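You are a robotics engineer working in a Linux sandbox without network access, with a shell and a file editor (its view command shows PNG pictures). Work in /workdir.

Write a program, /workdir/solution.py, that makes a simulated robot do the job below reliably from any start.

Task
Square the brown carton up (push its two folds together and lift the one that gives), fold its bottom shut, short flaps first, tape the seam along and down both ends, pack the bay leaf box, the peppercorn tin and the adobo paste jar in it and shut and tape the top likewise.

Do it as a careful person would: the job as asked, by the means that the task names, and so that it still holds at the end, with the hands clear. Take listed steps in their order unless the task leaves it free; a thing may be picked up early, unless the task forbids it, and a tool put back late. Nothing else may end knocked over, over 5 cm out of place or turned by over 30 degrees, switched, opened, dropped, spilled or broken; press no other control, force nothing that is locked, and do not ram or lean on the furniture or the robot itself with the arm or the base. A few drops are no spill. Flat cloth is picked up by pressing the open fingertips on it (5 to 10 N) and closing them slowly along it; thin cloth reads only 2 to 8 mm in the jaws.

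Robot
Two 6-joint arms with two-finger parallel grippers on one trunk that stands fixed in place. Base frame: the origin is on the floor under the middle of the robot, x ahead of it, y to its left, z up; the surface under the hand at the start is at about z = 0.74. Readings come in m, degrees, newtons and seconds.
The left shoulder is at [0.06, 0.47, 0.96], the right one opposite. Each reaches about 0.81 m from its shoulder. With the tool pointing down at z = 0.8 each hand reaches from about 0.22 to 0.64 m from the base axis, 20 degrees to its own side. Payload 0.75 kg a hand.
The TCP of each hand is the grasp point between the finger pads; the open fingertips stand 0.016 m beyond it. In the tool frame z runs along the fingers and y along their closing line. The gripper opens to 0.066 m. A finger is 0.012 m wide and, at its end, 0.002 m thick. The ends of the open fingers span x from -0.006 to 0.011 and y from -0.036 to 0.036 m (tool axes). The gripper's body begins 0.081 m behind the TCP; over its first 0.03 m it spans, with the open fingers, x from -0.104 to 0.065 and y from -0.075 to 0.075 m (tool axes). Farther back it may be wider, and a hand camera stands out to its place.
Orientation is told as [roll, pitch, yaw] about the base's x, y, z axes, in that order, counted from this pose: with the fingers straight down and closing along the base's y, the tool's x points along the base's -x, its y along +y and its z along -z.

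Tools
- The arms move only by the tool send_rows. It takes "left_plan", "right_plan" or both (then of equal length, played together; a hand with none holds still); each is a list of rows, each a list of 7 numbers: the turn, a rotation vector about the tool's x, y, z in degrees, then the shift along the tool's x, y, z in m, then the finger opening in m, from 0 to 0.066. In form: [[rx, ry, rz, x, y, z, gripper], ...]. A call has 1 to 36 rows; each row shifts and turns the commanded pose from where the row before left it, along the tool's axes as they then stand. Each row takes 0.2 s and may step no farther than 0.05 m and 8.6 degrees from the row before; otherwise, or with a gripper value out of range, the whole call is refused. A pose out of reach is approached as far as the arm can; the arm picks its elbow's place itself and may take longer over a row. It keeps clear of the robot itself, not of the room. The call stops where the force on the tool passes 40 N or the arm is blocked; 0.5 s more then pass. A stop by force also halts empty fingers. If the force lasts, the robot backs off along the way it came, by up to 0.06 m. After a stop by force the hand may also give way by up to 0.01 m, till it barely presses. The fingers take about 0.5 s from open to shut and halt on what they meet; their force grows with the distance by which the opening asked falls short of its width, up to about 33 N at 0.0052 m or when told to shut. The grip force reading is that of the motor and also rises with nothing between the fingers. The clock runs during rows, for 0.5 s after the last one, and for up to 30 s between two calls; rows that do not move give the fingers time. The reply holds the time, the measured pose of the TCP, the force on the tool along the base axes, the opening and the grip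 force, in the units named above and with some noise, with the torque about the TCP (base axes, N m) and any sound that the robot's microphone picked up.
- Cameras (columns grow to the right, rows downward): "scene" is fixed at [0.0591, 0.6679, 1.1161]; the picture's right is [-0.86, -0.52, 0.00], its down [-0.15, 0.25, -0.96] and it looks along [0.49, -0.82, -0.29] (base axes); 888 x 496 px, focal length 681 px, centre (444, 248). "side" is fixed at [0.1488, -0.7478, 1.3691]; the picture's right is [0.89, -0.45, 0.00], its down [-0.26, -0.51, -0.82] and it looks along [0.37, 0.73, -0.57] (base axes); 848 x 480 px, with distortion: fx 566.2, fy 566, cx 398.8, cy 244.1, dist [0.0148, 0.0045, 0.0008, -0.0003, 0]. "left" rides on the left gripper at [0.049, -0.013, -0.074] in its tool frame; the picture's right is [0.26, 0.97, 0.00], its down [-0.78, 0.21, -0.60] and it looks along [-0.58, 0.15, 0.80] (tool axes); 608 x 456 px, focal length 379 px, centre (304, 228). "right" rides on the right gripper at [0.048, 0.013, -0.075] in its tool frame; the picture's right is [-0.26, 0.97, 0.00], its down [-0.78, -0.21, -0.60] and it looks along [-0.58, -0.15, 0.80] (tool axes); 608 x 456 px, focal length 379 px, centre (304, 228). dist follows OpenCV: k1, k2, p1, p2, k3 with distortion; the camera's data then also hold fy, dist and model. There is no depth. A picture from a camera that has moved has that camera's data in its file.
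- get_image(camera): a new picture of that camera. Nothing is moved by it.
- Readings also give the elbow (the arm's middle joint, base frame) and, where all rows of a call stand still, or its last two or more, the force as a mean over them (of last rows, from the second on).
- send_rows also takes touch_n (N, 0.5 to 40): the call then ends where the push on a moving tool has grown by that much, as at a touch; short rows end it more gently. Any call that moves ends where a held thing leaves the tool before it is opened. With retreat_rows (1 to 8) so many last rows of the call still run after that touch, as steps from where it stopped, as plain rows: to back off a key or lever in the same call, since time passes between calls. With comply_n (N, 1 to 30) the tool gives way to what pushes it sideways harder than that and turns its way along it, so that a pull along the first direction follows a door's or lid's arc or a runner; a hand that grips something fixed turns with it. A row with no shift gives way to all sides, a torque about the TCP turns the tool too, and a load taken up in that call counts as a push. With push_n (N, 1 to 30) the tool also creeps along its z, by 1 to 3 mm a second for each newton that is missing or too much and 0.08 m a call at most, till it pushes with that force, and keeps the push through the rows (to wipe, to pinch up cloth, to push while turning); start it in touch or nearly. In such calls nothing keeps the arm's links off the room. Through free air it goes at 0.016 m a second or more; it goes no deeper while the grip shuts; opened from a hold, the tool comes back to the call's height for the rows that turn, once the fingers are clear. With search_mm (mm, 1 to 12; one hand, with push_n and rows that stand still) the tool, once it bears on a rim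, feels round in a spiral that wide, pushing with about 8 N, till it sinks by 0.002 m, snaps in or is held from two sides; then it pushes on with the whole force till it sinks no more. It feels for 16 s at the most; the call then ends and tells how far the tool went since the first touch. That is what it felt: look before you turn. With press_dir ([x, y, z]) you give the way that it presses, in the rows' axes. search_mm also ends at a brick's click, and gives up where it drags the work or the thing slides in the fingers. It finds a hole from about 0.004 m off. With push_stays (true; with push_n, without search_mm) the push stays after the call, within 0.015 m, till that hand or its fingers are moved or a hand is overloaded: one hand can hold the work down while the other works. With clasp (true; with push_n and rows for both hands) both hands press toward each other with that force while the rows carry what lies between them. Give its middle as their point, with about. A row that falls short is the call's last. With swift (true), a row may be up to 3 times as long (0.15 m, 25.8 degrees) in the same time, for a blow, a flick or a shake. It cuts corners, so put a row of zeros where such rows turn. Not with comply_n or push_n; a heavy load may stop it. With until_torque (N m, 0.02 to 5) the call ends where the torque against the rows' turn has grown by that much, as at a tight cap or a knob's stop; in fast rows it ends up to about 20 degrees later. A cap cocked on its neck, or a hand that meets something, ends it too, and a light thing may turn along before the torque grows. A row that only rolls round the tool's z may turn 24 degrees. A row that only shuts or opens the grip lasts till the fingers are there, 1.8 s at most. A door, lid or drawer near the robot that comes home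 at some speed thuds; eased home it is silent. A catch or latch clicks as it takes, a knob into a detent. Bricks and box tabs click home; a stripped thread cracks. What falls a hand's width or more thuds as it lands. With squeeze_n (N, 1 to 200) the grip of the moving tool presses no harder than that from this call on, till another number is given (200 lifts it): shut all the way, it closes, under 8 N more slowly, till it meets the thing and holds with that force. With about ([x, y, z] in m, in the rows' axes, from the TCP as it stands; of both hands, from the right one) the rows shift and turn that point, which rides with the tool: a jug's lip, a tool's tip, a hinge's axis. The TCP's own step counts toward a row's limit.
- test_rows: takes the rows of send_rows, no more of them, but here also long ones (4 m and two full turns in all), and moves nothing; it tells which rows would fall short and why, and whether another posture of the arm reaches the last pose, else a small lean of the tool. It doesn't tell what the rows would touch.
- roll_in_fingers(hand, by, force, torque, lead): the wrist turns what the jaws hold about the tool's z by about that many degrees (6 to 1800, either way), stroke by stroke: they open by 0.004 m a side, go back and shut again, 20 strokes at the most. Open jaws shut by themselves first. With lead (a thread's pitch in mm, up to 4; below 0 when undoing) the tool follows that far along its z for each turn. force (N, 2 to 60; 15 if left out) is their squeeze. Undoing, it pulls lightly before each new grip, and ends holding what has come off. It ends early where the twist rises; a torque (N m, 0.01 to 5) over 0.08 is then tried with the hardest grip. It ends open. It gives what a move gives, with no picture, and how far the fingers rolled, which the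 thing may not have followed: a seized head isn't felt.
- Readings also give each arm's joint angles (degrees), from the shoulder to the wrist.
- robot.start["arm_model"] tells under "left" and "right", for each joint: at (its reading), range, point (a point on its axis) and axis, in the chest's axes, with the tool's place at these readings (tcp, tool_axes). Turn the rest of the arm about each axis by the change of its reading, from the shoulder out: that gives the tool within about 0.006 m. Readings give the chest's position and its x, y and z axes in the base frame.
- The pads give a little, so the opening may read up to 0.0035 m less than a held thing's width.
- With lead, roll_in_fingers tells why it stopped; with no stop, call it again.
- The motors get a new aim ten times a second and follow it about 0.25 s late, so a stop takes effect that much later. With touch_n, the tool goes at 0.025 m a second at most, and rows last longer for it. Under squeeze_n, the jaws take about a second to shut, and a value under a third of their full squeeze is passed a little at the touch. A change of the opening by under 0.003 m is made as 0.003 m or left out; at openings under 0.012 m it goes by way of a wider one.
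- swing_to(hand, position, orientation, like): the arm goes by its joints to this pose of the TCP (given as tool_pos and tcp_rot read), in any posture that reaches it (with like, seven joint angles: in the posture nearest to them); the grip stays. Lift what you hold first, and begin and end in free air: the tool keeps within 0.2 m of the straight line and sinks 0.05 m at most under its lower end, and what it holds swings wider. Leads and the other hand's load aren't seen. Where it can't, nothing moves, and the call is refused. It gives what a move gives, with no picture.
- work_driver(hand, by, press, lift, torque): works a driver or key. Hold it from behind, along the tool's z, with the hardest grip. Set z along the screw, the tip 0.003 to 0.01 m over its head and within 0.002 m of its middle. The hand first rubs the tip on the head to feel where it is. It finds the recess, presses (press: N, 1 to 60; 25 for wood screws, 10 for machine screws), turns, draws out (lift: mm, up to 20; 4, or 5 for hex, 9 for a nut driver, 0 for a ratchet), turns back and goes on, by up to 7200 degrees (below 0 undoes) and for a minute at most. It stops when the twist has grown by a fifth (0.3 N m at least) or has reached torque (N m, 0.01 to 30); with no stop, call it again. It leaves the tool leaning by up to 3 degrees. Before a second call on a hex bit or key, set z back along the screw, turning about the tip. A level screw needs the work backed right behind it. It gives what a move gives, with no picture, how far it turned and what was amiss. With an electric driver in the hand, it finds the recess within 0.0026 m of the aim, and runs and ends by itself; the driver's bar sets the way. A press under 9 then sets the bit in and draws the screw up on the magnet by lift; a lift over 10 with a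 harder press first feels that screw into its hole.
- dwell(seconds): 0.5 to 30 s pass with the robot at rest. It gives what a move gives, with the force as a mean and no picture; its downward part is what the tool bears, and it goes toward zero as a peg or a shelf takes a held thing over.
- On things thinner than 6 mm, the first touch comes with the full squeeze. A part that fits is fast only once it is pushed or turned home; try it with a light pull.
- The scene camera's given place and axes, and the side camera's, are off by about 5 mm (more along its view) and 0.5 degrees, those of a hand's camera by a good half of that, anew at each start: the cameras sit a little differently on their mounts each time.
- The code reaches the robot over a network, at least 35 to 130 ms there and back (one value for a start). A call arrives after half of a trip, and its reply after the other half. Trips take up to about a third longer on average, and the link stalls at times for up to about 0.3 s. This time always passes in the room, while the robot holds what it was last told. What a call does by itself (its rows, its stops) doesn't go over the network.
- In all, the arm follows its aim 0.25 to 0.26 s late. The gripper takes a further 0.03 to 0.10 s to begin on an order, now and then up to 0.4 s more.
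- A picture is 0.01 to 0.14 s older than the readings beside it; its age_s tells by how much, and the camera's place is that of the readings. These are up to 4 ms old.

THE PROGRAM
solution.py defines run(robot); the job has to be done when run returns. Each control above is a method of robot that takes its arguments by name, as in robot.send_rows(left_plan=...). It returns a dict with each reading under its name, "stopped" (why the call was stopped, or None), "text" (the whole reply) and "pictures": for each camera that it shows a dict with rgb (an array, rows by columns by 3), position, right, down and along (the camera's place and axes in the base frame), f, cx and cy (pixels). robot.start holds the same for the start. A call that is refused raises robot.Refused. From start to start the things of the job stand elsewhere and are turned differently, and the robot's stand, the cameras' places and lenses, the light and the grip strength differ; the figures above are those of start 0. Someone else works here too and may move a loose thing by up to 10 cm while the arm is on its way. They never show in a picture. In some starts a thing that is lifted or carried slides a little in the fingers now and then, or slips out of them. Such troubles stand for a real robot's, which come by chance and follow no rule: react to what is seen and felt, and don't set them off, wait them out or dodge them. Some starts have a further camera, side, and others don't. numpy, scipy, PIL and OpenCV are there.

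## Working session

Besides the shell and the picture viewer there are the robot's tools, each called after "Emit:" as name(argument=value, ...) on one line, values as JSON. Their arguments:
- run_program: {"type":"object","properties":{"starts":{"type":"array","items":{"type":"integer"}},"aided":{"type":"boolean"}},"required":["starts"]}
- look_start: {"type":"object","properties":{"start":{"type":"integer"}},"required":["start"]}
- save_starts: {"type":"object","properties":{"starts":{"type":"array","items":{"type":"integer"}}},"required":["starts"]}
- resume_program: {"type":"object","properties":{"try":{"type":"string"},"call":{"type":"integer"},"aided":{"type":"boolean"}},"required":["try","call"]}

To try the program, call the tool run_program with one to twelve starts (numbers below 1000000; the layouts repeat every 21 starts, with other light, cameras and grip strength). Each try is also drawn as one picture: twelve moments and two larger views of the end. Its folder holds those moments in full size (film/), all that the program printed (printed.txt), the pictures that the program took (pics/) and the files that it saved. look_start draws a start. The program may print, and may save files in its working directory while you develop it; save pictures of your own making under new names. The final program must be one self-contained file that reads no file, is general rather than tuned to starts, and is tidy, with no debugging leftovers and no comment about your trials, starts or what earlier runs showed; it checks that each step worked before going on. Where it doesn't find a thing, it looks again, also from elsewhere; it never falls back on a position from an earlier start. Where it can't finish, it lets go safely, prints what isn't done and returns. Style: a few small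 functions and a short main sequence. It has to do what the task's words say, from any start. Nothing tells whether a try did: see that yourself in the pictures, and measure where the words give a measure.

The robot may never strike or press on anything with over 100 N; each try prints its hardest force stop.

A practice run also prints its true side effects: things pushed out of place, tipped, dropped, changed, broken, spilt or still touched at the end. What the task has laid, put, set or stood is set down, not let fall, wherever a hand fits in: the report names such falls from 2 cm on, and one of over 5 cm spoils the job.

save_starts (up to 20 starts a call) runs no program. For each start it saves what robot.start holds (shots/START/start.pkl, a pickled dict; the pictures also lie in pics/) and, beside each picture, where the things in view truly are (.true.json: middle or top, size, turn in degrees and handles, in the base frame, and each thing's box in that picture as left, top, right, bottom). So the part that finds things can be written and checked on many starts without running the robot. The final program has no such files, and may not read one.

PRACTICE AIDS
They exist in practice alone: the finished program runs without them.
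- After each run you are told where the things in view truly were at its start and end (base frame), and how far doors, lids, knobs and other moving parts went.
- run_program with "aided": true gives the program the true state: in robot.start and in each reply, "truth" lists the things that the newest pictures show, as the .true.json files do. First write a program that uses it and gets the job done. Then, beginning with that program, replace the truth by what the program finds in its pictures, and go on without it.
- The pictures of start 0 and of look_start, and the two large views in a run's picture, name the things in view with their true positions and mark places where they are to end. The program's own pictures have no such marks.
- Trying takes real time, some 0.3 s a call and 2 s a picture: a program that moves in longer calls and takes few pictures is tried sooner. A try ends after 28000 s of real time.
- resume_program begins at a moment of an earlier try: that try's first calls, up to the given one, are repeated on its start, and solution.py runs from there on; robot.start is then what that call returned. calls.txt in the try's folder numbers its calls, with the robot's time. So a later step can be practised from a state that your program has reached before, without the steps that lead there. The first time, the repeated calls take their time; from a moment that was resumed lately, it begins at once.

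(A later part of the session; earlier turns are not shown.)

Emit:
run_program(starts=[5,10,31,16,18,26,6,27,8,20,52,48], aided=true)

```text
start 5: the program ran to its end; ended at 90 s after 50 calls; force stops 2, the hardest at 40 N; side effects: none; picture: runs/008_start5/film.png
truly, at the start (base frame, m): brown carton middle [0.338, -0.145, 0.742], turned -60.0 degrees; bay leaf box middle [0.334, 0.192, 0.762], turned 59.0 degrees; brown carton inside top [0.3, -0.167, 0.818], turned -60.0 degrees; peppercorn tin middle [0.399, 0.146, 0.764], turned 55.0 degrees; adobo paste jar middle [0.465, 0.1, 0.764], turned 55.0 degrees; brown carton back wall middle [0.412, -0.276, 0.751], turned to 178.0 degrees (shut 90.0, open 0.0); brown carton left wall middle [0.321, -0.115, 0.748], turned to 2.0 degrees (shut 90.0, open 0.0); brown carton back bottom flap middle [0.335, -0.319, 0.751], turned to 0.0 degrees (shut 90.0, open 0.0); brown carton front bottom flap middle [0.261, -0.189, 0.742], turned to 0.0 degrees (shut 90.0, open 0.0); brown carton left bottom flap middle [0.247, -0.157, 0.748], turned to 0.0 degrees (shut 90.0, open 0.0); brown carton back top flap middle [0.49, -0.232, 0.751], turned to 0.0 degrees (shut 90.0, open 0.0); brown carton right wall middle [0.43, -0.306, 0.744], turned to 2.0 degrees (shut 90.0, open 0.0); brown carton front top flap middle [0.416, -0.101, 0.742], turned to 0.0 degrees (shut 90.0, open 0.0); brown carton left top flap middle [0.395, -0.073, 0.748], turned to 0.0 degrees (shut 90.0, open 0.0); brown carton right bottom flap middle [0.356, -0.348, 0.744], turned to -0.0 degrees (shut 90.0, open 0.0); brown carton right top flap middle [0.504, -0.264, 0.744], turned to -0.0 degrees (shut 90.0, open 0.0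)
truly, at the end (base frame, m): brown carton middle [0.352, -0.169, 0.742], turned -62.0 degrees; bay leaf box middle [0.334, 0.192, 0.762], turned 59.0 degrees; brown carton inside top [0.313, -0.19, 0.819], turned -62.0 degrees; peppercorn tin middle [0.399, 0.146, 0.764], turned 55.0 degrees; adobo paste jar middle [0.465, 0.1, 0.764], turned 55.0 degrees; brown carton right wall middle [0.44, -0.333, 0.744], turned to 2.0 degrees (shut 90.0, open 0.0); brown carton left wall middle [0.336, -0.138, 0.748], turned to 2.0 degrees (shut 90.0, open 0.0); brown carton right top flap middle [0.514, -0.292, 0.744], turned to -0.0 degrees (shut 90.0, open 0.0); brown carton right bottom flap middle [0.365, -0.372, 0.744], turned to -0.0 degrees (shut 90.0, open 0.0); brown carton left bottom flap middle [0.261, -0.178, 0.748], turned to 0.0 degrees (shut 90.0, open 0.0); brown carton left top flap middle [0.411, -0.098, 0.748], turned to 0.0 degrees (shut 90.0, open 0.0); red tape gun middle [0.491, -0.634, 0.769], turned -20.0 degrees; brown carton back wall middle [0.423, -0.301, 0.751], turned to 178.0 degrees (shut 90.0, open 0.0); brown carton back top flap middle [0.501, -0.26, 0.751], turned to 0.0 degrees (shut 90.0, open 0.0); brown carton back bottom flap middle [0.345, -0.343, 0.751], turned to 0.0 degrees (shut 90.0, open 0.0); brown carton front bottom flap middle [0.274, -0.211, 0.742], turned to -0.0 degrees (shut 90.0, open 0.0)
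truly, parts that move: brown carton back wall turns from 90 (shut) to 0 (open) degrees: 178 at the start, 178 to 178 on the way, 178 at the end; brown carton left wall turns from 90 (shut) to 0 (open) degrees: 2 at the start, 2 to 2 on the way, 2 at the end; brown carton back bottom flap turns from 90 (shut) to 0 (open) degrees: 0 at the start, 0 to 0 on the way, 0 at the end; brown carton front bottom flap turns from 90 (shut) to 0 (open) degrees: 0 at the start, 0 to 0 on the way, -0 at the end; brown carton left bottom flap turns from 90 (shut) to 0 (open) degrees: 0 at the start, 0 to 0 on the way, 0 at the end; brown carton back top flap turns from 90 (shut) to 0 (open) degrees: 0 at the start, 0 to 0 on the way, 0 at the end; brown carton right wall turns from 90 (shut) to 0 (open) degrees: 2 at the start, 2 to 2 on the way, 2 at the end; brown carton front top flap turns from 90 (shut) to 0 (open) degrees: 0 at the start, 0 to 0 on the way, 0 at the end

start 10: the program ran to its end; ended at 91 s after 56 calls; force stops 0; side effects: none; picture: runs/008_start10/film.png
truly, at the start (base frame, m): brown carton middle [0.423, -0.038, 0.742], turned -91.0 degrees; bay leaf box middle [0.579, 0.196, 0.762], turned -166.0 degrees; brown carton inside top [0.379, -0.037, 0.818], turned -91.0 degrees; peppercorn tin middle [0.565, 0.275, 0.764], turned -170.0 degrees; adobo paste jar middle [0.55, 0.353, 0.764], turned -170.0 degrees; pink tray middle [0.565, 0.275, 0.747], turned -170.0 degrees; brown carton left bottom flap middle [0.339, -0.001, 0.748], turned to 0.0 degrees (shut 90.0, open 0.0); brown carton front bottom flap middle [0.335, -0.036, 0.742], turned to 0.0 degrees (shut 90.0, open 0.0); brown carton left wall middle [0.424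, -0.003, 0.748], turned to 2.0 degrees (shut 90.0, open 0.0); brown carton back bottom flap middle [0.332, -0.186, 0.751], turned to 0.0 degrees (shut 90.0, open 0.0); brown carton right bottom flap middle [0.335, -0.221, 0.744], turned to -0.0 degrees (shut 90.0, open 0.0); brown carton back wall middle [0.421, -0.188, 0.751], turned to 178.0 degrees (shut 90.0, open 0.0); brown carton left top flap middle [0.509, -0.004, 0.748], turned to 0.0 degrees (shut 90.0, open 0.0); brown carton right wall middle [0.42, -0.223, 0.744], turned to 2.0 degrees (shut 90.0, open 0.0); brown carton front top flap middle [0.512, -0.039, 0.742], turned to 0.0 degrees (shut 90.0, open 0.0); brown carton back top flap middle [0.51, -0.189, 0.751], turned to 0.0 degrees (shut 90.0, open 0.0)
truly, at the end (base frame, m): brown carton middle [0.426, -0.078, 0.742], turned -92.0 degrees; bay leaf box middle [0.579, 0.196, 0.762], turned -166.0 degrees; brown carton inside top [0.381, -0.077, 0.818], turned -92.0 degrees; peppercorn tin middle [0.565, 0.275, 0.764], turned -170.0 degrees; adobo paste jar middle [0.55, 0.353, 0.764], turned -170.0 degrees; brown carton right wall middle [0.419, -0.263, 0.744], turned to 2.0 degrees (shut 90.0, open 0.0); brown carton back wall middle [0.421, -0.228, 0.751], turned to 178.0 degrees (shut 90.0, open 0.0); brown carton right top flap middle [0.504, -0.266, 0.744], turned to 0.1 degrees (shut 90.0, open 0.0); brown carton left wall middle [0.427, -0.043, 0.748], turned to 2.0 degrees (shut 90.0, open 0.0); brown carton back top flap middle [0.509, -0.231, 0.751], turned to 0.1 degrees (shut 90.0, open 0.0); brown carton back bottom flap middle [0.332, -0.225, 0.751], turned to 0.1 degrees (shut 90.0, open 0.0); brown carton left top flap middle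 [0.512, -0.046, 0.748], turned to 0.0 degrees (shut 90.0, open 0.0); brown carton left bottom flap middle [0.342, -0.04, 0.748], turned to 0.0 degrees (shut 90.0, open 0.0); red tape gun middle [0.456, -0.462, 0.769], turned -9.0 degrees; brown carton front top flap middle [0.515, -0.081, 0.742], turned to 0.1 degrees (shut 90.0, open 0.0); brown carton front bottom flap middle [0.337, -0.075, 0.742], turned to 0.2 degrees (shut 90.0, open 0.0)
truly, parts that move: brown carton left bottom flap turns from 90 (shut) to 0 (open) degrees: 0 at the start, 0 to 0 on the way, 0 at the end; brown carton front bottom flap turns from 90 (shut) to 0 (open) degrees: 0 at the start, 0 to 0.2 on the way, 0.2 at the end; brown carton left wall turns from 90 (shut) to 0 (open) degrees: 2 at the start, 2 to 8.6 on the way, 2 at the end; brown carton back bottom flap turns from 90 (shut) to 0 (open) degrees: 0 at the start, 0 to 0.1 on the way, 0.1 at the end; brown carton right bottom flap turns from 90 (shut) to 0 (open) degrees: -0 at the start, -0 to -0 on the way, -0 at the end; brown carton back wall turns from 90 (shut) to 0 (open) degrees: 178 at the start, 171.4 to 178 on the way, 178 at the end; brown carton left top flap turns from 90 (shut) to 0 (open) degrees: 0 at the start, 0 to 0 on the way, 0 at the end; brown carton right wall turns from 90 (shut) to 0 (open) degrees: 2 at the start, 2 to 2 on the way, 2 at the end

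start 31: the program ran to its end; ended at 91 s after 56 calls; force stops 0; side effects: none; picture: runs/008_start31/film.png
truly, at the start (base frame, m): brown carton middle [0.423, -0.038, 0.742], turned -91.0 degrees; bay leaf box middle [0.579, 0.196, 0.762], turned -166.0 degrees; brown carton inside top [0.379, -0.037, 0.818], turned -91.0 degrees; peppercorn tin middle [0.565, 0.275, 0.764], turned -170.0 degrees; adobo paste jar middle [0.55, 0.353, 0.764], turned -170.0 degrees; brown carton left bottom flap middle [0.339, -0.001, 0.748], turned to 0.0 degrees (shut 90.0, open 0.0); brown carton front bottom flap middle [0.335, -0.036, 0.742], turned to 0.0 degrees (shut 90.0, open 0.0); brown carton left wall middle [0.424, -0.003, 0.748], turned to 2.0 degrees (shut 90.0, open 0.0); brown carton back bottom flap middle [0.332, -0.186, 0.751], turned to 0.0 degrees (shut 90.0, open 0.0); pink tray middle [0.565, 0.275, 0.747], turned -170.0 degrees; brown carton right bottom flap middle [0.335, -0.221, 0.744], turned to -0.0 degrees (shut 90.0, open 0.0); brown carton back wall middle [0.421, -0.188, 0.751], turned to 178.0 degrees (shut 90.0, open 0.0); brown carton left top flap middle [0.509, -0.004, 0.748], turned to 0.0 degrees (shut 90.0, open 0.0); brown carton right wall middle [0.42, -0.223, 0.744], turned to 2.0 degrees (shut 90.0, open 0.0); brown carton front top flap middle [0.512, -0.039, 0.742], turned to 0.0 degrees (shut 90.0, open 0.0); brown carton back top flap middle [0.51, -0.189, 0.751], turned to 0.0 degrees (shut 90.0, open 0.0)
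truly, at the end (base frame, m): brown carton middle [0.445, -0.041, 0.742], turned -94.0 degrees; bay leaf box middle [0.579, 0.196, 0.762], turned -166.0 degrees; brown carton inside top [0.4, -0.038, 0.819], turned -94.0 degrees; peppercorn tin middle [0.565, 0.275, 0.764], turned -170.0 degrees; adobo paste jar middle [0.55, 0.353, 0.764], turned -170.0 degrees; red tape gun middle [0.456, -0.462, 0.769], turned -9.0 degrees; brown carton left wall middle [0.447, -0.006, 0.748], turned to 2.0 degrees (shut 90.0, open 0.0); brown carton right wall middle [0.431, -0.226, 0.744], turned to 2.0 degrees (shut 90.0, open 0.0); brown carton left top flap middle [0.532, -0.012, 0.748], turned to 0.1 degrees (shut 90.0, open 0.0); brown carton right top flap middle [0.516, -0.232, 0.744], turned to 0.1 degrees (shut 90.0, open 0.0); brown carton left bottom flap middle [0.362, 0.0, 0.748], turned to 0.1 degrees (shut 90.0, open 0.0); brown carton back wall middle [0.434, -0.191, 0.751], turned to 178.0 degrees (shut 90.0, open 0.0); brown carton right bottom flap middle [0.347, -0.22, 0.744], turned to 0.1 degrees (shut 90.0, open 0.0); brown carton front top flap middle [0.533, -0.048, 0.742], turned to -0.0 degrees (shut 90.0, open 0.0); brown carton back top flap middle [0.522, -0.197, 0.751], turned to 0.2 degrees (shut 90.0, open 0.0); brown carton front bottom flap middle [0.356, -0.035, 0.742], turned to -0.0 degrees (shut 90.0, open 0.0)
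truly, parts that move: brown carton left bottom flap turns from 90 (shut) to 0 (open) degrees: 0 at the start, 0 to 0.1 on the way, 0.1 at the end; brown carton front bottom flap turns from 90 (shut) to 0 (open) degrees: 0 at the start, 0 to 0 on the way, -0 at the end; brown carton left wall turns from 90 (shut) to 0 (open) degrees: 2 at the start, 2 to 2 on the way, 2 at the end; brown carton back bottom flap turns from 90 (shut) to 0 (open) degrees: 0 at the start, 0 to 0.2 on the way, 0.2 at the end; brown carton right bottom flap turns from 90 (shut) to 0 (open) degrees: -0 at the start, -0 to 0.1 on the way, 0.1 at the end; brown carton back wall turns from 90 (shut) to 0 (open) degrees: 178 at the start, 178 to 178 on the way, 178 at the end; brown carton left top flap turns from 90 (shut) to 0 (open) degrees: 0 at the start, 0 to 0.1 on the way, 0.1 at the end; brown carton right wall turns from 90 (shut) to 0 (open) degrees: 2 at the start, 2 to 2 on the way, 2 at the end

start 16: the program ran to its end; ended at 92 s after 56 calls; force stops 0; side effects: none; picture: runs/008_start16/film.png
truly, at the start (base frame, m): brown carton middle [0.332, -0.168, 0.742], turned -100.0 degrees; bay leaf box middle [0.492, 0.084, 0.762], turned -115.0 degrees; brown carton inside top [0.288, -0.16, 0.818], turned -100.0 degrees; peppercorn tin middle [0.422, 0.122, 0.764], turned -119.0 degrees; adobo paste jar middle [0.352, 0.161, 0.764], turned -119.0 degrees; pink tray middle [0.422, 0.122, 0.747], turned -119.0 degrees; brown carton left wall middle [0.338, -0.133, 0.748], turned to 2.0 degrees (shut 90.0, open 0.0); brown carton back wall middle [0.305, -0.315, 0.751], turned to 178.0 degrees (shut 90.0, open 0.0); brown carton front top flap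 middle [0.419, -0.183, 0.742], turned to 0.0 degrees (shut 90.0, open 0.0); brown carton left top flap middle [0.421, -0.148, 0.748], turned to 0.0 degrees (shut 90.0, open 0.0); brown carton back top flap middle [0.393, -0.331, 0.751], turned to 0.0 degrees (shut 90.0, open 0.0); brown carton front bottom flap middle [0.244, -0.152, 0.742], turned to 0.0 degrees (shut 90.0, open 0.0); brown carton left bottom flap middle [0.254, -0.118, 0.748], turned to 0.0 degrees (shut 90.0, open 0.0); brown carton right wall middle [0.299, -0.35, 0.744], turned to 2.0 degrees (shut 90.0, open 0.0); brown carton back bottom flap middle [0.218, -0.3, 0.751], turned to 0.0 degrees (shut 90.0, open 0.0); brown carton right top flap middle [0.383, -0.365, 0.744], turned to -0.0 degrees (shut 90.0, open 0.0)
truly, at the end (base frame, m): bay leaf box middle [0.492, 0.084, 0.762], turned -115.0 degrees; brown carton inside top [0.301, -0.158, 0.819], turned -100.0 degrees; peppercorn tin middle [0.422, 0.122, 0.764], turned -119.0 degrees; adobo paste jar middle [0.352, 0.161, 0.764], turned -119.0 degrees; red tape gun middle [0.331, -0.596, 0.769], turned 9.0 degrees; brown carton left wall middle [0.351, -0.131, 0.748], turned to 2.0 degrees (shut 90.0, open 0.0); brown carton left top flap middle [0.434, -0.146, 0.748], turned to 0.0 degrees (shut 90.0, open 0.0); brown carton right wall middle [0.312, -0.348, 0.744], turned to 2.0 degrees (shut 90.0, open 0.0); pink tray middle [0.422, 0.122, 0.747], turned -119.0 degrees; brown carton left bottom flap middle [0.267, -0.116, 0.748], turned to 0.0 degrees (shut 90.0, open 0.0); brown carton right top flap middle [0.395, -0.363, 0.744], turned to 0.1 degrees (shut 90.0, open 0.0); brown carton right bottom flap middle [0.228, -0.333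, 0.744], turned to 0.2 degrees (shut 90.0, open 0.0); brown carton back wall middle [0.318, -0.313, 0.751], turned to 178.0 degrees (shut 90.0, open 0.0); brown carton front top flap middle [0.432, -0.182, 0.742], turned to 0.0 degrees (shut 90.0, open 0.0); brown carton back top flap middle [0.405, -0.329, 0.751], turned to 0.3 degrees (shut 90.0, open 0.0); brown carton back bottom flap middle [0.231, -0.298, 0.751], turned to 0.2 degrees (shut 90.0, open 0.0)
truly, parts that move: brown carton left wall turns from 90 (shut) to 0 (open) degrees: 2 at the start, 2 to 2 on the way, 2 at the end; brown carton back wall turns from 90 (shut) to 0 (open) degrees: 178 at the start, 178 to 178 on the way, 178 at the end; brown carton front top flap turns from 90 (shut) to 0 (open) degrees: 0 at the start, 0 to 0.1 on the way, 0 at the end; brown carton left top flap turns from 90 (shut) to 0 (open) degrees: 0 at the start, 0 to 0 on the way, 0 at the end; brown carton back top flap turns from 90 (shut) to 0 (open) degrees: 0 at the start, 0 to 0.3 on the way, 0.3 at the end; brown carton front bottom flap turns from 90 (shut) to 0 (open) degrees: 0 at the start, 0 to 0 on the way, -0 at the end; brown carton left bottom flap turns from 90 (shut) to 0 (open) degrees: 0 at the start, 0 to 0 on the way, 0 at the end; brown carton right wall turns from 90 (shut) to 0 (open) degrees: 2 at the start, 2 to 2 on the way, 2 at the end

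start 18: the program ran to its end; ended at 88 s after 50 calls; force stops 1, the hardest at 40 N; side effects: none; picture: runs/008_start18/film.png
truly, at the start (base frame, m): brown carton middle [0.445, -0.097, 0.742], turned -80.0 degrees; bay leaf box middle [0.356, 0.173, 0.762], turned 80.0 degrees; brown carton inside top [0.401, -0.105, 0.818], turned -80.0 degrees; peppercorn tin middle [0.433, 0.154, 0.764], turned 76.0 degrees; adobo paste jar middle [0.511, 0.134, 0.764], turned 76.0 degrees; brown carton left bottom flap middle [0.355, -0.078, 0.748], turned to 0.0 degrees (shut 90.0, open 0.0); brown carton front bottom flap middle [0.357, -0.113, 0.742], turned to 0.0 degrees (shut 90.0, open 0.0); brown carton left wall middle [0.438, -0.062, 0.748], turned to 2.0 degrees (shut 90.0, open 0.0); pink tray middle [0.433, 0.154, 0.747], turned 76.0 degrees; brown carton back bottom flap middle [0.384, -0.26, 0.751], turned to 0.0 degrees (shut 90.0, open 0.0); brown carton back wall middle [0.472, -0.244, 0.751], turned to 178.0 degrees (shut 90.0, open 0.0); brown carton left top flap middle [0.522, -0.047, 0.748], turned to 0.0 degrees (shut 90.0, open 0.0); brown carton front top flap middle [0.532, -0.081, 0.742], turned to 0.0 degrees (shut 90.0, open 0.0); brown carton back top flap middle [0.559, -0.228, 0.751], turned to 0.0 degrees (shut 90.0, open 0.0); leaflet middle [0.726, -0.105, 0.873], turned -91.0 degrees
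truly, at the end (base frame, m): brown carton middle [0.476, -0.121, 0.742], turned -85.0 degrees; bay leaf box middle [0.356, 0.173, 0.762], turned 80.0 degrees; brown carton inside top [0.432, -0.125, 0.818], turned -85.0 degrees; peppercorn tin middle [0.433, 0.154, 0.764], turned 76.0 degrees; adobo paste jar middle [0.511, 0.134, 0.764], turned 76.0 degrees; red tape gun middle [0.466, -0.523, 0.769], turned -13.0 degrees; brown carton right wall middle [0.494, -0.305, 0.744], turned to 2.0 degrees (shut 90.0, open 0.0); brown carton left wall middle [0.473, -0.086, 0.748], turned to 2.0 degrees (shut 90.0, open 0.0); brown carton right top flap middle [0.578, -0.297, 0.744], turned to -0.0 degrees (shut 90.0, open 0.0); pink tray middle [0.433, 0.154, 0.747], turned 76.0 degrees; brown carton right bottom flap middle [0.409, -0.313, 0.744], turned to -0.0 degrees (shut 90.0, open 0.0); brown carton left top flap middle [0.557, -0.078, 0.748], turned to 0.0 degrees (shut 90.0, open 0.0); brown carton back wall middle [0.491, -0.27, 0.751], turned to 178.0 degrees (shut 90.0, open 0.0); brown carton left bottom flap middle [0.388, -0.094, 0.748], turned to 0.0 degrees (shut 90.0, open 0.0); brown carton back top flap middle [0.579, -0.261, 0.751], turned to 0.0 degrees (shut 90.0, open 0.0); brown carton back bottom flap middle [0.402, -0.278, 0.751], turned to 0.0 degrees (shut 90.0, open 0.0)
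truly, parts that move: brown carton left bottom flap turns from 90 (shut) to 0 (open) degrees: 0 at the start, 0 to 0 on the way, 0 at the end; brown carton front bottom flap turns from 90 (shut) to 0 (open) degrees: 0 at the start, 0 to 0 on the way, 0 at the end; brown carton left wall turns from 90 (shut) to 0 (open) degrees: 2 at the start, 2 to 2 on the way, 2 at the end; brown carton back bottom flap turns from 90 (shut) to 0 (open) degrees: 0 at the start, 0 to 0 on the way, 0 at the end; brown carton back wall turns from 90 (shut) to 0 (open) degrees: 178 at the start, 178 to 178 on the way, 178 at the end; brown carton left top flap turns from 90 (shut) to 0 (open) degrees: 0 at the start, 0 to 0 on the way, 0 at the end; brown carton front top flap turns from 90 (shut) to 0 (open) degrees: 0 at the start, 0 to 0 on the way, 0 at the end; brown carton back top flap turns from 90 (shut) to 0 (open) degrees: 0 at the start, 0 to 0 on the way, 0 at the end

start 26: the program ran to its end; ended at 92 s after 56 calls; force stops 0; side effects: none; picture: runs/008_start26/film.png
truly, at the start (base frame, m): bay leaf box middle [0.334, 0.192, 0.762], turned 59.0 degrees; brown carton inside top [0.3, -0.167, 0.818], turned -60.0 degrees; peppercorn tin middle [0.399, 0.146, 0.764], turned 55.0 degrees; adobo paste jar middle [0.465, 0.1, 0.764], turned 55.0 degrees; pink tray middle [0.399, 0.146, 0.747], turned 55.0 degrees; brown carton left wall middle [0.321, -0.115, 0.748], turned to 2.0 degrees (shut 90.0, open 0.0); brown carton left bottom flap middle [0.247, -0.157, 0.748], turned to 0.0 degrees (shut 90.0, open 0.0); brown carton left top flap middle [0.395, -0.073, 0.748], turned to 0.0 degrees (shut 90.0, open 0.0); brown carton front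 bottom flap middle [0.261, -0.189, 0.742], turned to 0.0 degrees (shut 90.0, open 0.0); brown carton front top flap middle [0.416, -0.101, 0.742], turned to 0.0 degrees (shut 90.0, open 0.0); brown carton back wall middle [0.412, -0.276, 0.751], turned to 178.0 degrees (shut 90.0, open 0.0); brown carton back bottom flap middle [0.335, -0.319, 0.751], turned to 0.0 degrees (shut 90.0, open 0.0); brown carton back top flap middle [0.49, -0.232, 0.751], turned to 0.0 degrees (shut 90.0, open 0.0); brown carton right wall middle [0.43, -0.306, 0.744], turned to 2.0 degrees (shut 90.0, open 0.0); brown carton right bottom flap middle [0.356, -0.348, 0.744], turned to -0.0 degrees (shut 90.0, open 0.0); brown carton right top flap middle [0.504, -0.264, 0.744], turned to -0.0 degrees (shut 90.0, open 0.0)
truly, at the end (base frame, m): bay leaf box middle [0.334, 0.192, 0.762], turned 59.0 degrees; brown carton inside top [0.3, -0.167, 0.819], turned -61.0 degrees; peppercorn tin middle [0.399, 0.146, 0.764], turned 55.0 degrees; adobo paste jar middle [0.465, 0.1, 0.764], turned 55.0 degrees; brown carton left wall middle [0.323, -0.114, 0.748], turned to 2.0 degrees (shut 90.0, open 0.0); brown carton left bottom flap middle [0.248, -0.155, 0.748], turned to 0.0 degrees (shut 90.0, open 0.0); brown carton left top flap middle [0.397, -0.074, 0.748], turned to 0.1 degrees (shut 90.0, open 0.0); brown carton right wall middle [0.428, -0.308, 0.744], turned to 2.0 degrees (shut 90.0, open 0.0); brown carton front bottom flap middle [0.261, -0.188, 0.742], turned to -0.0 degrees (shut 90.0, open 0.0); brown carton front top flap middle [0.417, -0.103, 0.742], turned to 0.2 degrees (shut 90.0, open 0.0); brown carton right top flap middle [0.503, -0.267, 0.745], turned to 0.2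 degrees (shut 90.0, open 0.0); brown carton right bottom flap middle [0.354, -0.348, 0.744], turned to -0.0 degrees (shut 90.0, open 0.0); brown carton back wall middle [0.411, -0.277, 0.751], turned to 178.0 degrees (shut 90.0, open 0.0); red tape gun middle [0.491, -0.634, 0.769], turned -20.0 degrees; brown carton back top flap middle [0.489, -0.234, 0.751], turned to 0.1 degrees (shut 90.0, open 0.0); brown carton back bottom flap middle [0.333, -0.319, 0.751], turned to 0.1 degrees (shut 90.0, open 0.0)
truly, parts that move: brown carton left wall turns from 90 (shut) to 0 (open) degrees: 2 at the start, 2 to 7.7 on the way, 2 at the end; brown carton left bottom flap turns from 90 (shut) to 0 (open) degrees: 0 at the start, 0 to 0 on the way, 0 at the end; brown carton left top flap turns from 90 (shut) to 0 (open) degrees: 0 at the start, 0 to 0.1 on the way, 0.1 at the end; brown carton front bottom flap turns from 90 (shut) to 0 (open) degrees: 0 at the start, 0 to 0 on the way, -0 at the end; brown carton front top flap turns from 90 (shut) to 0 (open) degrees: 0 at the start, 0 to 0.2 on the way, 0.2 at the end; brown carton back wall turns from 90 (shut) to 0 (open) degrees: 178 at the start, 172.3 to 178 on the way, 178 at the end; brown carton back bottom flap turns from 90 (shut) to 0 (open) degrees: 0 at the start, 0 to 0.1 on the way, 0.1 at the end; brown carton back top flap turns from 90 (shut) to 0 (open) degrees: 0 at the start, 0 to 0.1 on the way, 0.1 at the end

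start 6: the program ran to its end; ended at 89 s after 51 calls; force stops 1, the hardest at 40 N; side effects: none; picture: runs/008_start6/film.png
truly, at the start (base frame, m): brown carton middle [0.397, -0.098, 0.742], turned -81.0 degrees; bay leaf box middle [0.381, 0.252, 0.762], turned 76.0 degrees; brown carton inside top [0.353, -0.105, 0.818], turned -81.0 degrees; peppercorn tin middle [0.457, 0.227, 0.764], turned 72.0 degrees; adobo paste jar middle [0.533, 0.201, 0.764], turned 72.0 degrees; pink tray middle [0.457, 0.227, 0.747], turned 72.0 degrees; brown carton left bottom flap middle [0.308, -0.077, 0.748], turned to 0.0 degrees (shut 90.0, open 0.0); brown carton front bottom flap middle [0.31, -0.112, 0.742], turned to 0.0 degrees (shut 90.0, open 0.0); brown carton left wall middle [0.392, -0.063, 0.748], turned to 2.0 degrees (shut 90.0, open 0.0); brown carton back bottom flap middle [0.334, -0.26, 0.751], turned to 0.0 degrees (shut 90.0, open 0.0); brown carton back wall middle [0.422, -0.245, 0.751], turned to 178.0 degrees (shut 90.0, open 0.0); brown carton left top flap middle [0.476, -0.049, 0.748], turned to 0.0 degrees (shut 90.0, open 0.0); brown carton front top flap middle [0.485, -0.083, 0.742], turned to 0.0 degrees (shut 90.0, open 0.0); brown carton back top flap middle [0.509, -0.231, 0.751], turned to 0.0 degrees (shut 90.0, open 0.0); leaflet middle [0.68, -0.208, 0.873], turned -92.0 degrees; red tape gun middle [0.425, -0.502, 0.769], turned 1.0 degrees
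truly, at the end (base frame, m): brown carton middle [0.424, -0.114, 0.742], turned -86.0 degrees; bay leaf box middle [0.381, 0.252, 0.762], turned 76.0 degrees; brown carton inside top [0.38, -0.117, 0.818], turned -86.0 degrees; peppercorn tin middle [0.457, 0.227, 0.764], turned 72.0 degrees; adobo paste jar middle [0.533, 0.201, 0.764], turned 72.0 degrees; red tape gun middle [0.426, -0.51, 0.769], turned -2.0 degrees; brown carton right wall middle [0.438, -0.299, 0.744], turned to 2.0 degrees (shut 90.0, open 0.0); brown carton right top flap middle [0.523, -0.292, 0.744], turned to -0.0 degrees (shut 90.0, open 0.0); brown carton back wall middle [0.435, -0.263, 0.751], turned to 178.0 degrees (shut 90.0, open 0.0); brown carton left wall middle [0.422, -0.079, 0.748], turned to 2.0 degrees (shut 90.0, open 0.0); brown carton back top flap middle [0.524, -0.257, 0.751], turned to 0.0 degrees (shut 90.0, open 0.0); brown carton left bottom flap middle [0.337, -0.085, 0.748], turned to 0.0 degrees (shut 90.0, open 0.0); brown carton left top flap middle [0.506, -0.073, 0.748], turned to 0.0 degrees (shut 90.0, open 0.0); brown carton back bottom flap middle [0.347, -0.27, 0.751], turned to 0.0 degrees (shut 90.0, open 0.0); brown carton front bottom flap middle [0.336, -0.121, 0.742], turned to 0.0 degrees (shut 90.0, open 0.0); brown carton front top flap middle [0.513, -0.107, 0.742], turned to 0.0 degrees (shut 90.0, open 0.0)
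truly, parts that move: brown carton left bottom flap turns from 90 (shut) to 0 (open) degrees: 0 at the start, 0 to 0 on the way, 0 at the end; brown carton front bottom flap turns from 90 (shut) to 0 (open) degrees: 0 at the start, 0 to 0 on the way, 0 at the end; brown carton left wall turns from 90 (shut) to 0 (open) degrees: 2 at the start, 2 to 2 on the way, 2 at the end; brown carton back bottom flap turns from 90 (shut) to 0 (open) degrees: 0 at the start, 0 to 0 on the way, 0 at the end; brown carton back wall turns from 90 (shut) to 0 (open) degrees: 178 at the start, 178 to 178 on the way, 178 at the end; brown carton left top flap turns from 90 (shut) to 0 (open) degrees: 0 at the start, 0 to 0 on the way, 0 at the end; brown carton front top flap turns from 90 (shut) to 0 (open) degrees: 0 at the start, 0 to 0 on the way, 0 at the end; brown carton back top flap turns from 90 (shut) to 0 (open) degrees: 0 at the start, 0 to 0 on the way, 0 at the end

start 27: the program ran to its end; ended at 123 s after 87 calls; force stops 0; side effects: parcel left is still touched; parcel gun is still touched; picture: runs/008_start27/film.png
truly, at the start (base frame, m): brown carton middle [0.397, -0.098, 0.742], turned -81.0 degrees; bay leaf box middle [0.381, 0.252, 0.762], turned 76.0 degrees; brown carton inside top [0.353, -0.105, 0.818], turned -81.0 degrees; peppercorn tin middle [0.457, 0.227, 0.764], turned 72.0 degrees; adobo paste jar middle [0.533, 0.201, 0.764], turned 72.0 degrees; pink tray middle [0.457, 0.227, 0.747], turned 72.0 degrees; brown carton left bottom flap middle [0.308, -0.077, 0.748], turned to 0.0 degrees (shut 90.0, open 0.0); brown carton front bottom flap middle [0.31, -0.112, 0.742], turned to 0.0 degrees (shut 90.0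, open 0.0); brown carton left wall middle [0.392, -0.063, 0.748], turned to 2.0 degrees (shut 90.0, open 0.0); brown carton back bottom flap middle [0.334, -0.26, 0.751], turned to 0.0 degrees (shut 90.0, open 0.0); brown carton back wall middle [0.422, -0.245, 0.751], turned to 178.0 degrees (shut 90.0, open 0.0); brown carton right bottom flap middle [0.344, -0.294, 0.744], turned to -0.0 degrees (shut 90.0, open 0.0); brown carton left top flap middle [0.476, -0.049, 0.748], turned to 0.0 degrees (shut 90.0, open 0.0); brown carton front top flap middle [0.485, -0.083, 0.742], turned to 0.0 degrees (shut 90.0, open 0.0); brown carton right wall middle [0.427, -0.28, 0.744], turned to 2.0 degrees (shut 90.0, open 0.0); brown carton back top flap middle [0.509, -0.231, 0.751], turned to 0.0 degrees (shut 90.0, open 0.0)
truly, at the end (base frame, m): brown carton middle [0.399, -0.1, 0.742], turned -81.0 degrees; bay leaf box middle [0.381, 0.252, 0.762], turned 76.0 degrees; brown carton inside top [0.355, -0.107, 0.818], turned -81.0 degrees; peppercorn tin middle [0.457, 0.227, 0.764], turned 72.0 degrees; adobo paste jar middle [0.533, 0.201, 0.764], turned 72.0 degrees; brown carton left wall middle [0.393, -0.066, 0.748], turned to 2.0 degrees (shut 90.0, open 0.0); red tape gun middle [0.438, -0.228, 0.864], turned 142.0 degrees; brown carton left top flap middle [0.477, -0.052, 0.748], turned to 0.0 degrees (shut 90.0, open 0.0); brown carton front top flap middle [0.486, -0.086, 0.742], turned to 0.0 degrees (shut 90.0, open 0.0); brown carton left bottom flap middle [0.309, -0.079, 0.748], turned to 0.0 degrees (shut 90.0, open 0.0); brown carton front bottom flap middle [0.311, -0.115, 0.742], turned to 0.0 degrees (shut 90.0, open 0.0); brown carton back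 top flap middle [0.511, -0.234, 0.751], turned to 0.0 degrees (shut 90.0, open 0.0); brown carton back wall middle [0.423, -0.248, 0.751], turned to 178.0 degrees (shut 90.0, open 0.0); brown carton right top flap middle [0.513, -0.269, 0.744], turned to -0.0 degrees (shut 90.0, open 0.0); brown carton back bottom flap middle [0.336, -0.263, 0.751], turned to 0.0 degrees (shut 90.0, open 0.0); brown carton right bottom flap middle [0.345, -0.297, 0.744], turned to -0.0 degrees (shut 90.0, open 0.0)
truly, parts that move: brown carton left bottom flap turns from 90 (shut) to 0 (open) degrees: 0 at the start, 0 to 0 on the way, 0 at the end; brown carton front bottom flap turns from 90 (shut) to 0 (open) degrees: 0 at the start, 0 to 0 on the way, 0 at the end; brown carton left wall turns from 90 (shut) to 0 (open) degrees: 2 at the start, 2 to 2 on the way, 2 at the end; brown carton back bottom flap turns from 90 (shut) to 0 (open) degrees: 0 at the start, 0 to 0 on the way, 0 at the end; brown carton back wall turns from 90 (shut) to 0 (open) degrees: 178 at the start, 178 to 178 on the way, 178 at the end; brown carton right bottom flap turns from 90 (shut) to 0 (open) degrees: -0 at the start, -0 to -0 on the way, -0 at the end; brown carton left top flap turns from 90 (shut) to 0 (open) degrees: 0 at the start, 0 to 0 on the way, 0 at the end; brown carton front top flap turns from 90 (shut) to 0 (open) degrees: 0 at the start, 0 to 0 on the way, 0 at the end

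start 8: the program ran to its end; ended at 117 s after 84 calls; force stops 0; side effects: parcel gun is still touched; picture: runs/008_start8/film.png
truly, at the start (base frame, m): brown carton middle [0.445, -0.145, 0.742], turned -90.0 degrees; bay leaf box middle [0.371, 0.211, 0.762], turned 16.0 degrees; brown carton inside top [0.4, -0.145, 0.818], turned -90.0 degrees; peppercorn tin middle [0.387, 0.133, 0.764], turned 12.0 degrees; adobo paste jar middle [0.403, 0.055, 0.764], turned 12.0 degrees; pink tray middle [0.387, 0.133, 0.747], turned 12.0 degrees; brown carton front bottom flap middle [0.356, -0.145, 0.742], turned to 0.0 degrees (shut 90.0, open 0.0); brown carton left bottom flap middle [0.36, -0.11, 0.748], turned to 0.0 degrees (shut 90.0, open 0.0); brown carton back bottom flap middle [0.356, -0.295, 0.751], turned to 0.0 degrees (shut 90.0, open 0.0); brown carton left wall middle [0.445, -0.11, 0.748], turned to 2.0 degrees (shut 90.0, open 0.0); brown carton back wall middle [0.445, -0.295, 0.751], turned to 178.0 degrees (shut 90.0, open 0.0); brown carton right bottom flap middle [0.36, -0.33, 0.744], turned to -0.0 degrees (shut 90.0, open 0.0); brown carton right wall middle [0.445, -0.33, 0.744], turned to 2.0 degrees (shut 90.0, open 0.0); brown carton left top flap middle [0.53, -0.11, 0.748], turned to 0.0 degrees (shut 90.0, open 0.0); brown carton front top flap middle [0.534, -0.145, 0.742], turned to 0.0 degrees (shut 90.0, open 0.0); brown carton back top flap middle [0.534, -0.295, 0.751], turned to 0.0 degrees (shut 90.0, open 0.0)
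truly, at the end (base frame, m): brown carton middle [0.415, -0.134, 0.742], turned -95.0 degrees; bay leaf box middle [0.371, 0.211, 0.762], turned 16.0 degrees; brown carton inside top [0.37, -0.13, 0.819], turned -95.0 degrees; peppercorn tin middle [0.387, 0.133, 0.764], turned 12.0 degrees; adobo paste jar middle [0.403, 0.055, 0.764], turned 12.0 degrees; red tape gun middle [0.48, -0.271, 0.83], turned 140.0 degrees; brown carton back top flap middle [0.491, -0.291, 0.751], turned to 0.0 degrees (shut 90.0, open 0.0); brown carton back wall middle [0.403, -0.283, 0.751], turned to 178.0 degrees (shut 90.0, open 0.0); brown carton left wall middle [0.418, -0.099, 0.748], turned to 2.0 degrees (shut 90.0, open 0.0); brown carton right wall middle [0.4, -0.319, 0.744], turned to 2.0 degrees (shut 90.0, open 0.0); brown carton left bottom flap middle [0.333, -0.092, 0.748], turned to 0.0 degrees (shut 90.0, open 0.0); brown carton left top flap middle [0.502, -0.106, 0.748], turned to 0.0 degrees (shut 90.0, open 0.0); brown carton front bottom flap middle [0.326, -0.127, 0.742], turned to -0.0 degrees (shut 90.0, open 0.0); brown carton front top flap middle [0.503, -0.141, 0.742], turned to 0.1 degrees (shut 90.0, open 0.0); brown carton back bottom flap middle [0.314, -0.276, 0.751], turned to 0.0 degrees (shut 90.0, open 0.0); brown carton right bottom flap middle [0.315, -0.311, 0.744], turned to 0.0 degrees (shut 90.0, open 0.0)
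truly, parts that move: brown carton front bottom flap turns from 90 (shut) to 0 (open) degrees: 0 at the start, 0 to 0 on the way, -0 at the end; brown carton left bottom flap turns from 90 (shut) to 0 (open) degrees: 0 at the start, 0 to 0 on the way, 0 at the end; brown carton back bottom flap turns from 90 (shut) to 0 (open) degrees: 0 at the start, 0 to 0 on the way, 0 at the end; brown carton left wall turns from 90 (shut) to 0 (open) degrees: 2 at the start, 2 to 2 on the way, 2 at the end; brown carton back wall turns from 90 (shut) to 0 (open) degrees: 178 at the start, 178 to 178 on the way, 178 at the end; brown carton right bottom flap turns from 90 (shut) to 0 (open) degrees: -0 at the start, -0 to -0 on the way, 0 at the end; brown carton right wall turns from 90 (shut) to 0 (open) degrees: 2 at the start, 2 to 2 on the way, 2 at the end; brown carton left top flap turns from 90 (shut) to 0 (open) degrees: 0 at the start, 0 to 0 on the way, 0 at the end

start 20: the program ran to its end; ended at 75 s after 34 calls; force stops 0; side effects: none; picture: runs/008_start20/film.png
truly, at the start (base frame, m): bay leaf box middle [0.645, 0.182, 0.762], turned -82.0 degrees; brown carton inside top [0.411, -0.131, 0.818], turned -71.0 degrees; peppercorn tin middle [0.565, 0.176, 0.764], turned -86.0 degrees; adobo paste jar middle [0.486, 0.17, 0.764], turned -86.0 degrees; brown carton front bottom flap middle [0.369, -0.145, 0.742], turned to 0.0 degrees (shut 90.0, open 0.0); brown carton left bottom flap middle [0.361, -0.11, 0.748], turned to 0.0 degrees (shut 90.0, open 0.0); brown carton back bottom flap middle [0.417, -0.287, 0.751], turned to 0.0 degrees (shut 90.0, open 0.0); brown carton left wall middle [0.442, -0.083, 0.748], turned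 to 2.0 degrees (shut 90.0, open 0.0); brown carton back wall middle [0.501, -0.258, 0.751], turned to 178.0 degrees (shut 90.0, open 0.0); brown carton right bottom flap middle [0.432, -0.319, 0.744], turned to -0.0 degrees (shut 90.0, open 0.0); brown carton right wall middle [0.513, -0.292, 0.744], turned to 2.0 degrees (shut 90.0, open 0.0); brown carton left top flap middle [0.522, -0.056, 0.748], turned to 0.0 degrees (shut 90.0, open 0.0); brown carton front top flap middle [0.537, -0.088, 0.742], turned to 0.0 degrees (shut 90.0, open 0.0); brown carton back top flap middle [0.586, -0.229, 0.751], turned to 0.0 degrees (shut 90.0, open 0.0); brown carton right top flap middle [0.593, -0.264, 0.744], turned to -0.0 degrees (shut 90.0, open 0.0); leaflet middle [0.754, -0.192, 0.873], turned -90.0 degrees
truly, at the end (base frame, m): brown carton middle [0.453, -0.116, 0.742], turned -71.0 degrees; bay leaf box middle [0.645, 0.182, 0.762], turned -82.0 degrees; brown carton inside top [0.411, -0.131, 0.818], turned -71.0 degrees; peppercorn tin middle [0.565, 0.176, 0.764], turned -86.0 degrees; adobo paste jar middle [0.486, 0.17, 0.764], turned -86.0 degrees; red tape gun middle [0.555, -0.59, 0.769], turned -19.0 degrees; brown carton right bottom flap middle [0.432, -0.319, 0.744], turned to -0.0 degrees (shut 90.0, open 0.0); brown carton right wall middle [0.513, -0.292, 0.744], turned to 2.0 degrees (shut 90.0, open 0.0); brown carton back bottom flap middle [0.417, -0.287, 0.751], turned to 0.0 degrees (shut 90.0, open 0.0); brown carton back wall middle [0.501, -0.258, 0.751], turned to 178.0 degrees (shut 90.0, open 0.0); brown carton right top flap middle [0.593, -0.264, 0.744], turned to -0.0 degrees (shut 90.0, open 0.0); brown carton back top flap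 middle [0.586, -0.229, 0.751], turned to 0.0 degrees (shut 90.0, open 0.0)
truly, parts that move: brown carton front bottom flap turns from 90 (shut) to 0 (open) degrees: 0 at the start, 0 to 0 on the way, 0 at the end; brown carton left bottom flap turns from 90 (shut) to 0 (open) degrees: 0 at the start, 0 to 0 on the way, 0 at the end; brown carton back bottom flap turns from 90 (shut) to 0 (open) degrees: 0 at the start, 0 to 0 on the way, 0 at the end; brown carton left wall turns from 90 (shut) to 0 (open) degrees: 2 at the start, 2 to 2 on the way, 2 at the end; brown carton back wall turns from 90 (shut) to 0 (open) degrees: 178 at the start, 178 to 178 on the way, 178 at the end; brown carton right bottom flap turns from 90 (shut) to 0 (open) degrees: -0 at the start, -0 to -0 on the way, -0 at the end; brown carton right wall turns from 90 (shut) to 0 (open) degrees: 2 at the start, 2 to 2 on the way, 2 at the end; brown carton left top flap turns from 90 (shut) to 0 (open) degrees: 0 at the start, 0 to 0 on the way, 0 at the end
^^^^^^^
  File "solution.py", line 182, in row
    q = self.solve(p, R) - self.errors[:6]
        ~~~~~~~~~~^^^^^^
  File "solution.py", line 177, in solve
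    raise Trouble(f'the {self.side} hand cannot reach {np.round(p, 3)}')
<run_path>.Trouble: the right hand cannot reach [ 0.508 -0.594  0.769]

start 52: the program ran to its end; ended at 109 s after 74 calls; force stops 0; side effects: parcel left is still touched; parcel gun is still touched; picture: runs/008_start52/film.png
truly, at the start (base frame, m): brown carton middle [0.423, -0.038, 0.742], turned -91.0 degrees; bay leaf box middle [0.579, 0.196, 0.762], turned -166.0 degrees; brown carton inside top [0.379, -0.037, 0.818], turned -91.0 degrees; peppercorn tin middle [0.565, 0.274, 0.764], turned -170.0 degrees; adobo paste jar middle [0.55, 0.353, 0.764], turned -170.0 degrees; pink tray middle [0.565, 0.274, 0.747], turned -170.0 degrees; brown carton left bottom flap middle [0.339, -0.001, 0.748], turned to 0.0 degrees (shut 90.0, open 0.0); brown carton front bottom flap middle [0.335, -0.037, 0.742], turned to 0.0 degrees (shut 90.0, open 0.0); brown carton back bottom flap middle [0.332, -0.186, 0.751], turned to 0.0 degrees (shut 90.0, open 0.0); brown carton left wall middle [0.424, -0.003, 0.748], turned to 2.0 degrees (shut 90.0, open 0.0); brown carton right bottom flap middle [0.335, -0.222, 0.744], turned to -0.0 degrees (shut 90.0, open 0.0); brown carton back wall middle [0.421, -0.188, 0.751], turned to 178.0 degrees (shut 90.0, open 0.0); brown carton right wall middle [0.42, -0.223, 0.744], turned to 2.0 degrees (shut 90.0, open 0.0); brown carton left top flap middle [0.509, -0.004, 0.748], turned to 0.0 degrees (shut 90.0, open 0.0); brown carton front top flap middle [0.512, -0.04, 0.742], turned to 0.0 degrees (shut 90.0, open 0.0); brown carton back top flap middle [0.51, -0.189, 0.751], turned to 0.0 degrees (shut 90.0, open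 0.0)
truly, at the end (base frame, m): bay leaf box middle [0.579, 0.196, 0.762], turned -166.0 degrees; brown carton inside top [0.39, -0.052, 0.818], turned -91.0 degrees; peppercorn tin middle [0.565, 0.274, 0.764], turned -170.0 degrees; adobo paste jar middle [0.55, 0.353, 0.764], turned -170.0 degrees; brown carton left wall middle [0.435, -0.018, 0.748], turned to 2.0 degrees (shut 90.0, open 0.0); brown carton left bottom flap middle [0.35, -0.016, 0.748], turned to 0.0 degrees (shut 90.0, open 0.0); brown carton left top flap middle [0.52, -0.02, 0.748], turned to 0.0 degrees (shut 90.0, open 0.0); red tape gun middle [0.395, -0.203, 0.94], turned -163.0 degrees; brown carton front bottom flap middle [0.345, -0.051, 0.742], turned to 0.0 degrees (shut 90.0, open 0.0); brown carton front top flap middle [0.523, -0.055, 0.742], turned to 0.0 degrees (shut 90.0, open 0.0); brown carton back wall middle [0.431, -0.203, 0.751], turned to 178.0 degrees (shut 90.0, open 0.0); brown carton back bottom flap middle [0.342, -0.201, 0.751], turned to 0.5 degrees (shut 90.0, open 0.0); brown carton back top flap middle [0.52, -0.205, 0.751], turned to 0.0 degrees (shut 90.0, open 0.0); brown carton right wall middle [0.43, -0.238, 0.744], turned to 2.0 degrees (shut 90.0, open 0.0); brown carton right bottom flap middle [0.345, -0.236, 0.744], turned to -0.1 degrees (shut 90.0, open 0.0); brown carton right top flap middle [0.515, -0.24, 0.744], turned to -0.0 degrees (shut 90.0, open 0.0)
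truly, parts that move: brown carton left bottom flap turns from 90 (shut) to 0 (open) degrees: 0 at the start, 0 to 0 on the way, 0 at the end; brown carton front bottom flap turns from 90 (shut) to 0 (open) degrees: 0 at the start, 0 to 0 on the way, 0 at the end; brown carton back bottom flap turns from 90 (shut) to 0 (open) degrees: 0 at the start, 0 to 0.5 on the way, 0.5 at the end; brown carton left wall turns from 90 (shut) to 0 (open) degrees: 2 at the start, 2 to 2 on the way, 2 at the end; brown carton right bottom flap turns from 90 (shut) to 0 (open) degrees: -0 at the start, -0.1 to -0 on the way, -0.1 at the end; brown carton back wall turns from 90 (shut) to 0 (open) degrees: 178 at the start, 178 to 178 on the way, 178 at the end; brown carton right wall turns from 90 (shut) to 0 (open) degrees: 2 at the start, 2 to 2 on the way, 2 at the end; brown carton left top flap turns from 90 (shut) to 0 (open) degrees: 0 at the start, 0 to 0 on the way, 0 at the end

start 48: the program ran to its end; ended at 116 s after 84 calls; force stops 0; side effects: parcel left is still touched; parcel gun is still touched; picture: runs/008_start48/film.png
truly, at the start (base frame, m): brown carton middle [0.397, -0.098, 0.742], turned -81.0 degrees; bay leaf box middle [0.381, 0.252, 0.762], turned 76.0 degrees; brown carton inside top [0.353, -0.105, 0.818], turned -81.0 degrees; peppercorn tin middle [0.457, 0.227, 0.764], turned 72.0 degrees; adobo paste jar middle [0.533, 0.201, 0.764], turned 72.0 degrees; brown carton left bottom flap middle [0.308, -0.077, 0.748], turned to 0.0 degrees (shut 90.0, open 0.0); brown carton front bottom flap middle [0.31, -0.112, 0.742], turned to 0.0 degrees (shut 90.0, open 0.0); brown carton left wall middle [0.392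, -0.063, 0.748], turned to 2.0 degrees (shut 90.0, open 0.0); pink tray middle [0.457, 0.227, 0.747], turned 72.0 degrees; brown carton back bottom flap middle [0.334, -0.26, 0.751], turned to 0.0 degrees (shut 90.0, open 0.0); brown carton left top flap middle [0.476, -0.049, 0.748], turned to 0.0 degrees (shut 90.0, open 0.0); brown carton front top flap middle [0.485, -0.083, 0.742], turned to 0.0 degrees (shut 90.0, open 0.0); brown carton back wall middle [0.422, -0.245, 0.751], turned to 178.0 degrees (shut 90.0, open 0.0); brown carton back top flap middle [0.509, -0.231, 0.751], turned to 0.0 degrees (shut 90.0, open 0.0)
truly, at the end (base frame, m): brown carton middle [0.398, -0.099, 0.742], turned -81.0 degrees; bay leaf box middle [0.381, 0.252, 0.762], turned 76.0 degrees; brown carton inside top [0.354, -0.106, 0.818], turned -81.0 degrees; peppercorn tin middle [0.457, 0.227, 0.764], turned 72.0 degrees; adobo paste jar middle [0.533, 0.201, 0.764], turned 72.0 degrees; brown carton left wall middle [0.392, -0.064, 0.748], turned to 2.0 degrees (shut 90.0, open 0.0); red tape gun middle [0.463, -0.227, 0.83], turned 143.0 degrees; brown carton left top flap middle [0.476, -0.05, 0.748], turned to 0.0 degrees (shut 90.0, open 0.0); brown carton front top flap middle [0.486, -0.084, 0.742], turned to 0.1 degrees (shut 90.0, open 0.0); brown carton left bottom flap middle [0.309, -0.078, 0.748], turned to 0.0 degrees (shut 90.0, open 0.0); brown carton front bottom flap middle [0.311, -0.113, 0.742], turned to 0.0 degrees (shut 90.0, open 0.0); brown carton back top flap middle [0.51, -0.232, 0.751], turned to 0.5 degrees (shut 90.0, open 0.0); brown carton back wall middle [0.423, -0.247, 0.751], turned to 178.0 degrees (shut 90.0, open 0.0); brown carton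 back bottom flap middle [0.335, -0.261, 0.751], turned to 0.0 degrees (shut 90.0, open 0.0); leaflet middle [0.694, -0.208, 0.873], turned -89.0 degrees; pink tray middle [0.457, 0.227, 0.747], turned 72.0 degrees
truly, parts that move: brown carton left bottom flap turns from 90 (shut) to 0 (open) degrees: 0 at the start, 0 to 0 on the way, 0 at the end; brown carton front bottom flap turns from 90 (shut) to 0 (open) degrees: 0 at the start, 0 to 0 on the way, 0 at the end; brown carton left wall turns from 90 (shut) to 0 (open) degrees: 2 at the start, 2 to 2 on the way, 2 at the end; brown carton back bottom flap turns from 90 (shut) to 0 (open) degrees: 0 at the start, 0 to 0 on the way, 0 at the end; brown carton left top flap turns from 90 (shut) to 0 (open) degrees: 0 at the start, 0 to 0 on the way, 0 at the end; brown carton front top flap turns from 90 (shut) to 0 (open) degrees: 0 at the start, 0 to 0.1 on the way, 0.1 at the end; brown carton back wall turns from 90 (shut) to 0 (open) degrees: 178 at the start, 178 to 178 on the way, 178 at the end; brown carton back top flap turns from 90 (shut) to 0 (open) degrees: 0 at the start, 0 to 0.5 on the way, 0.5 at the end
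```

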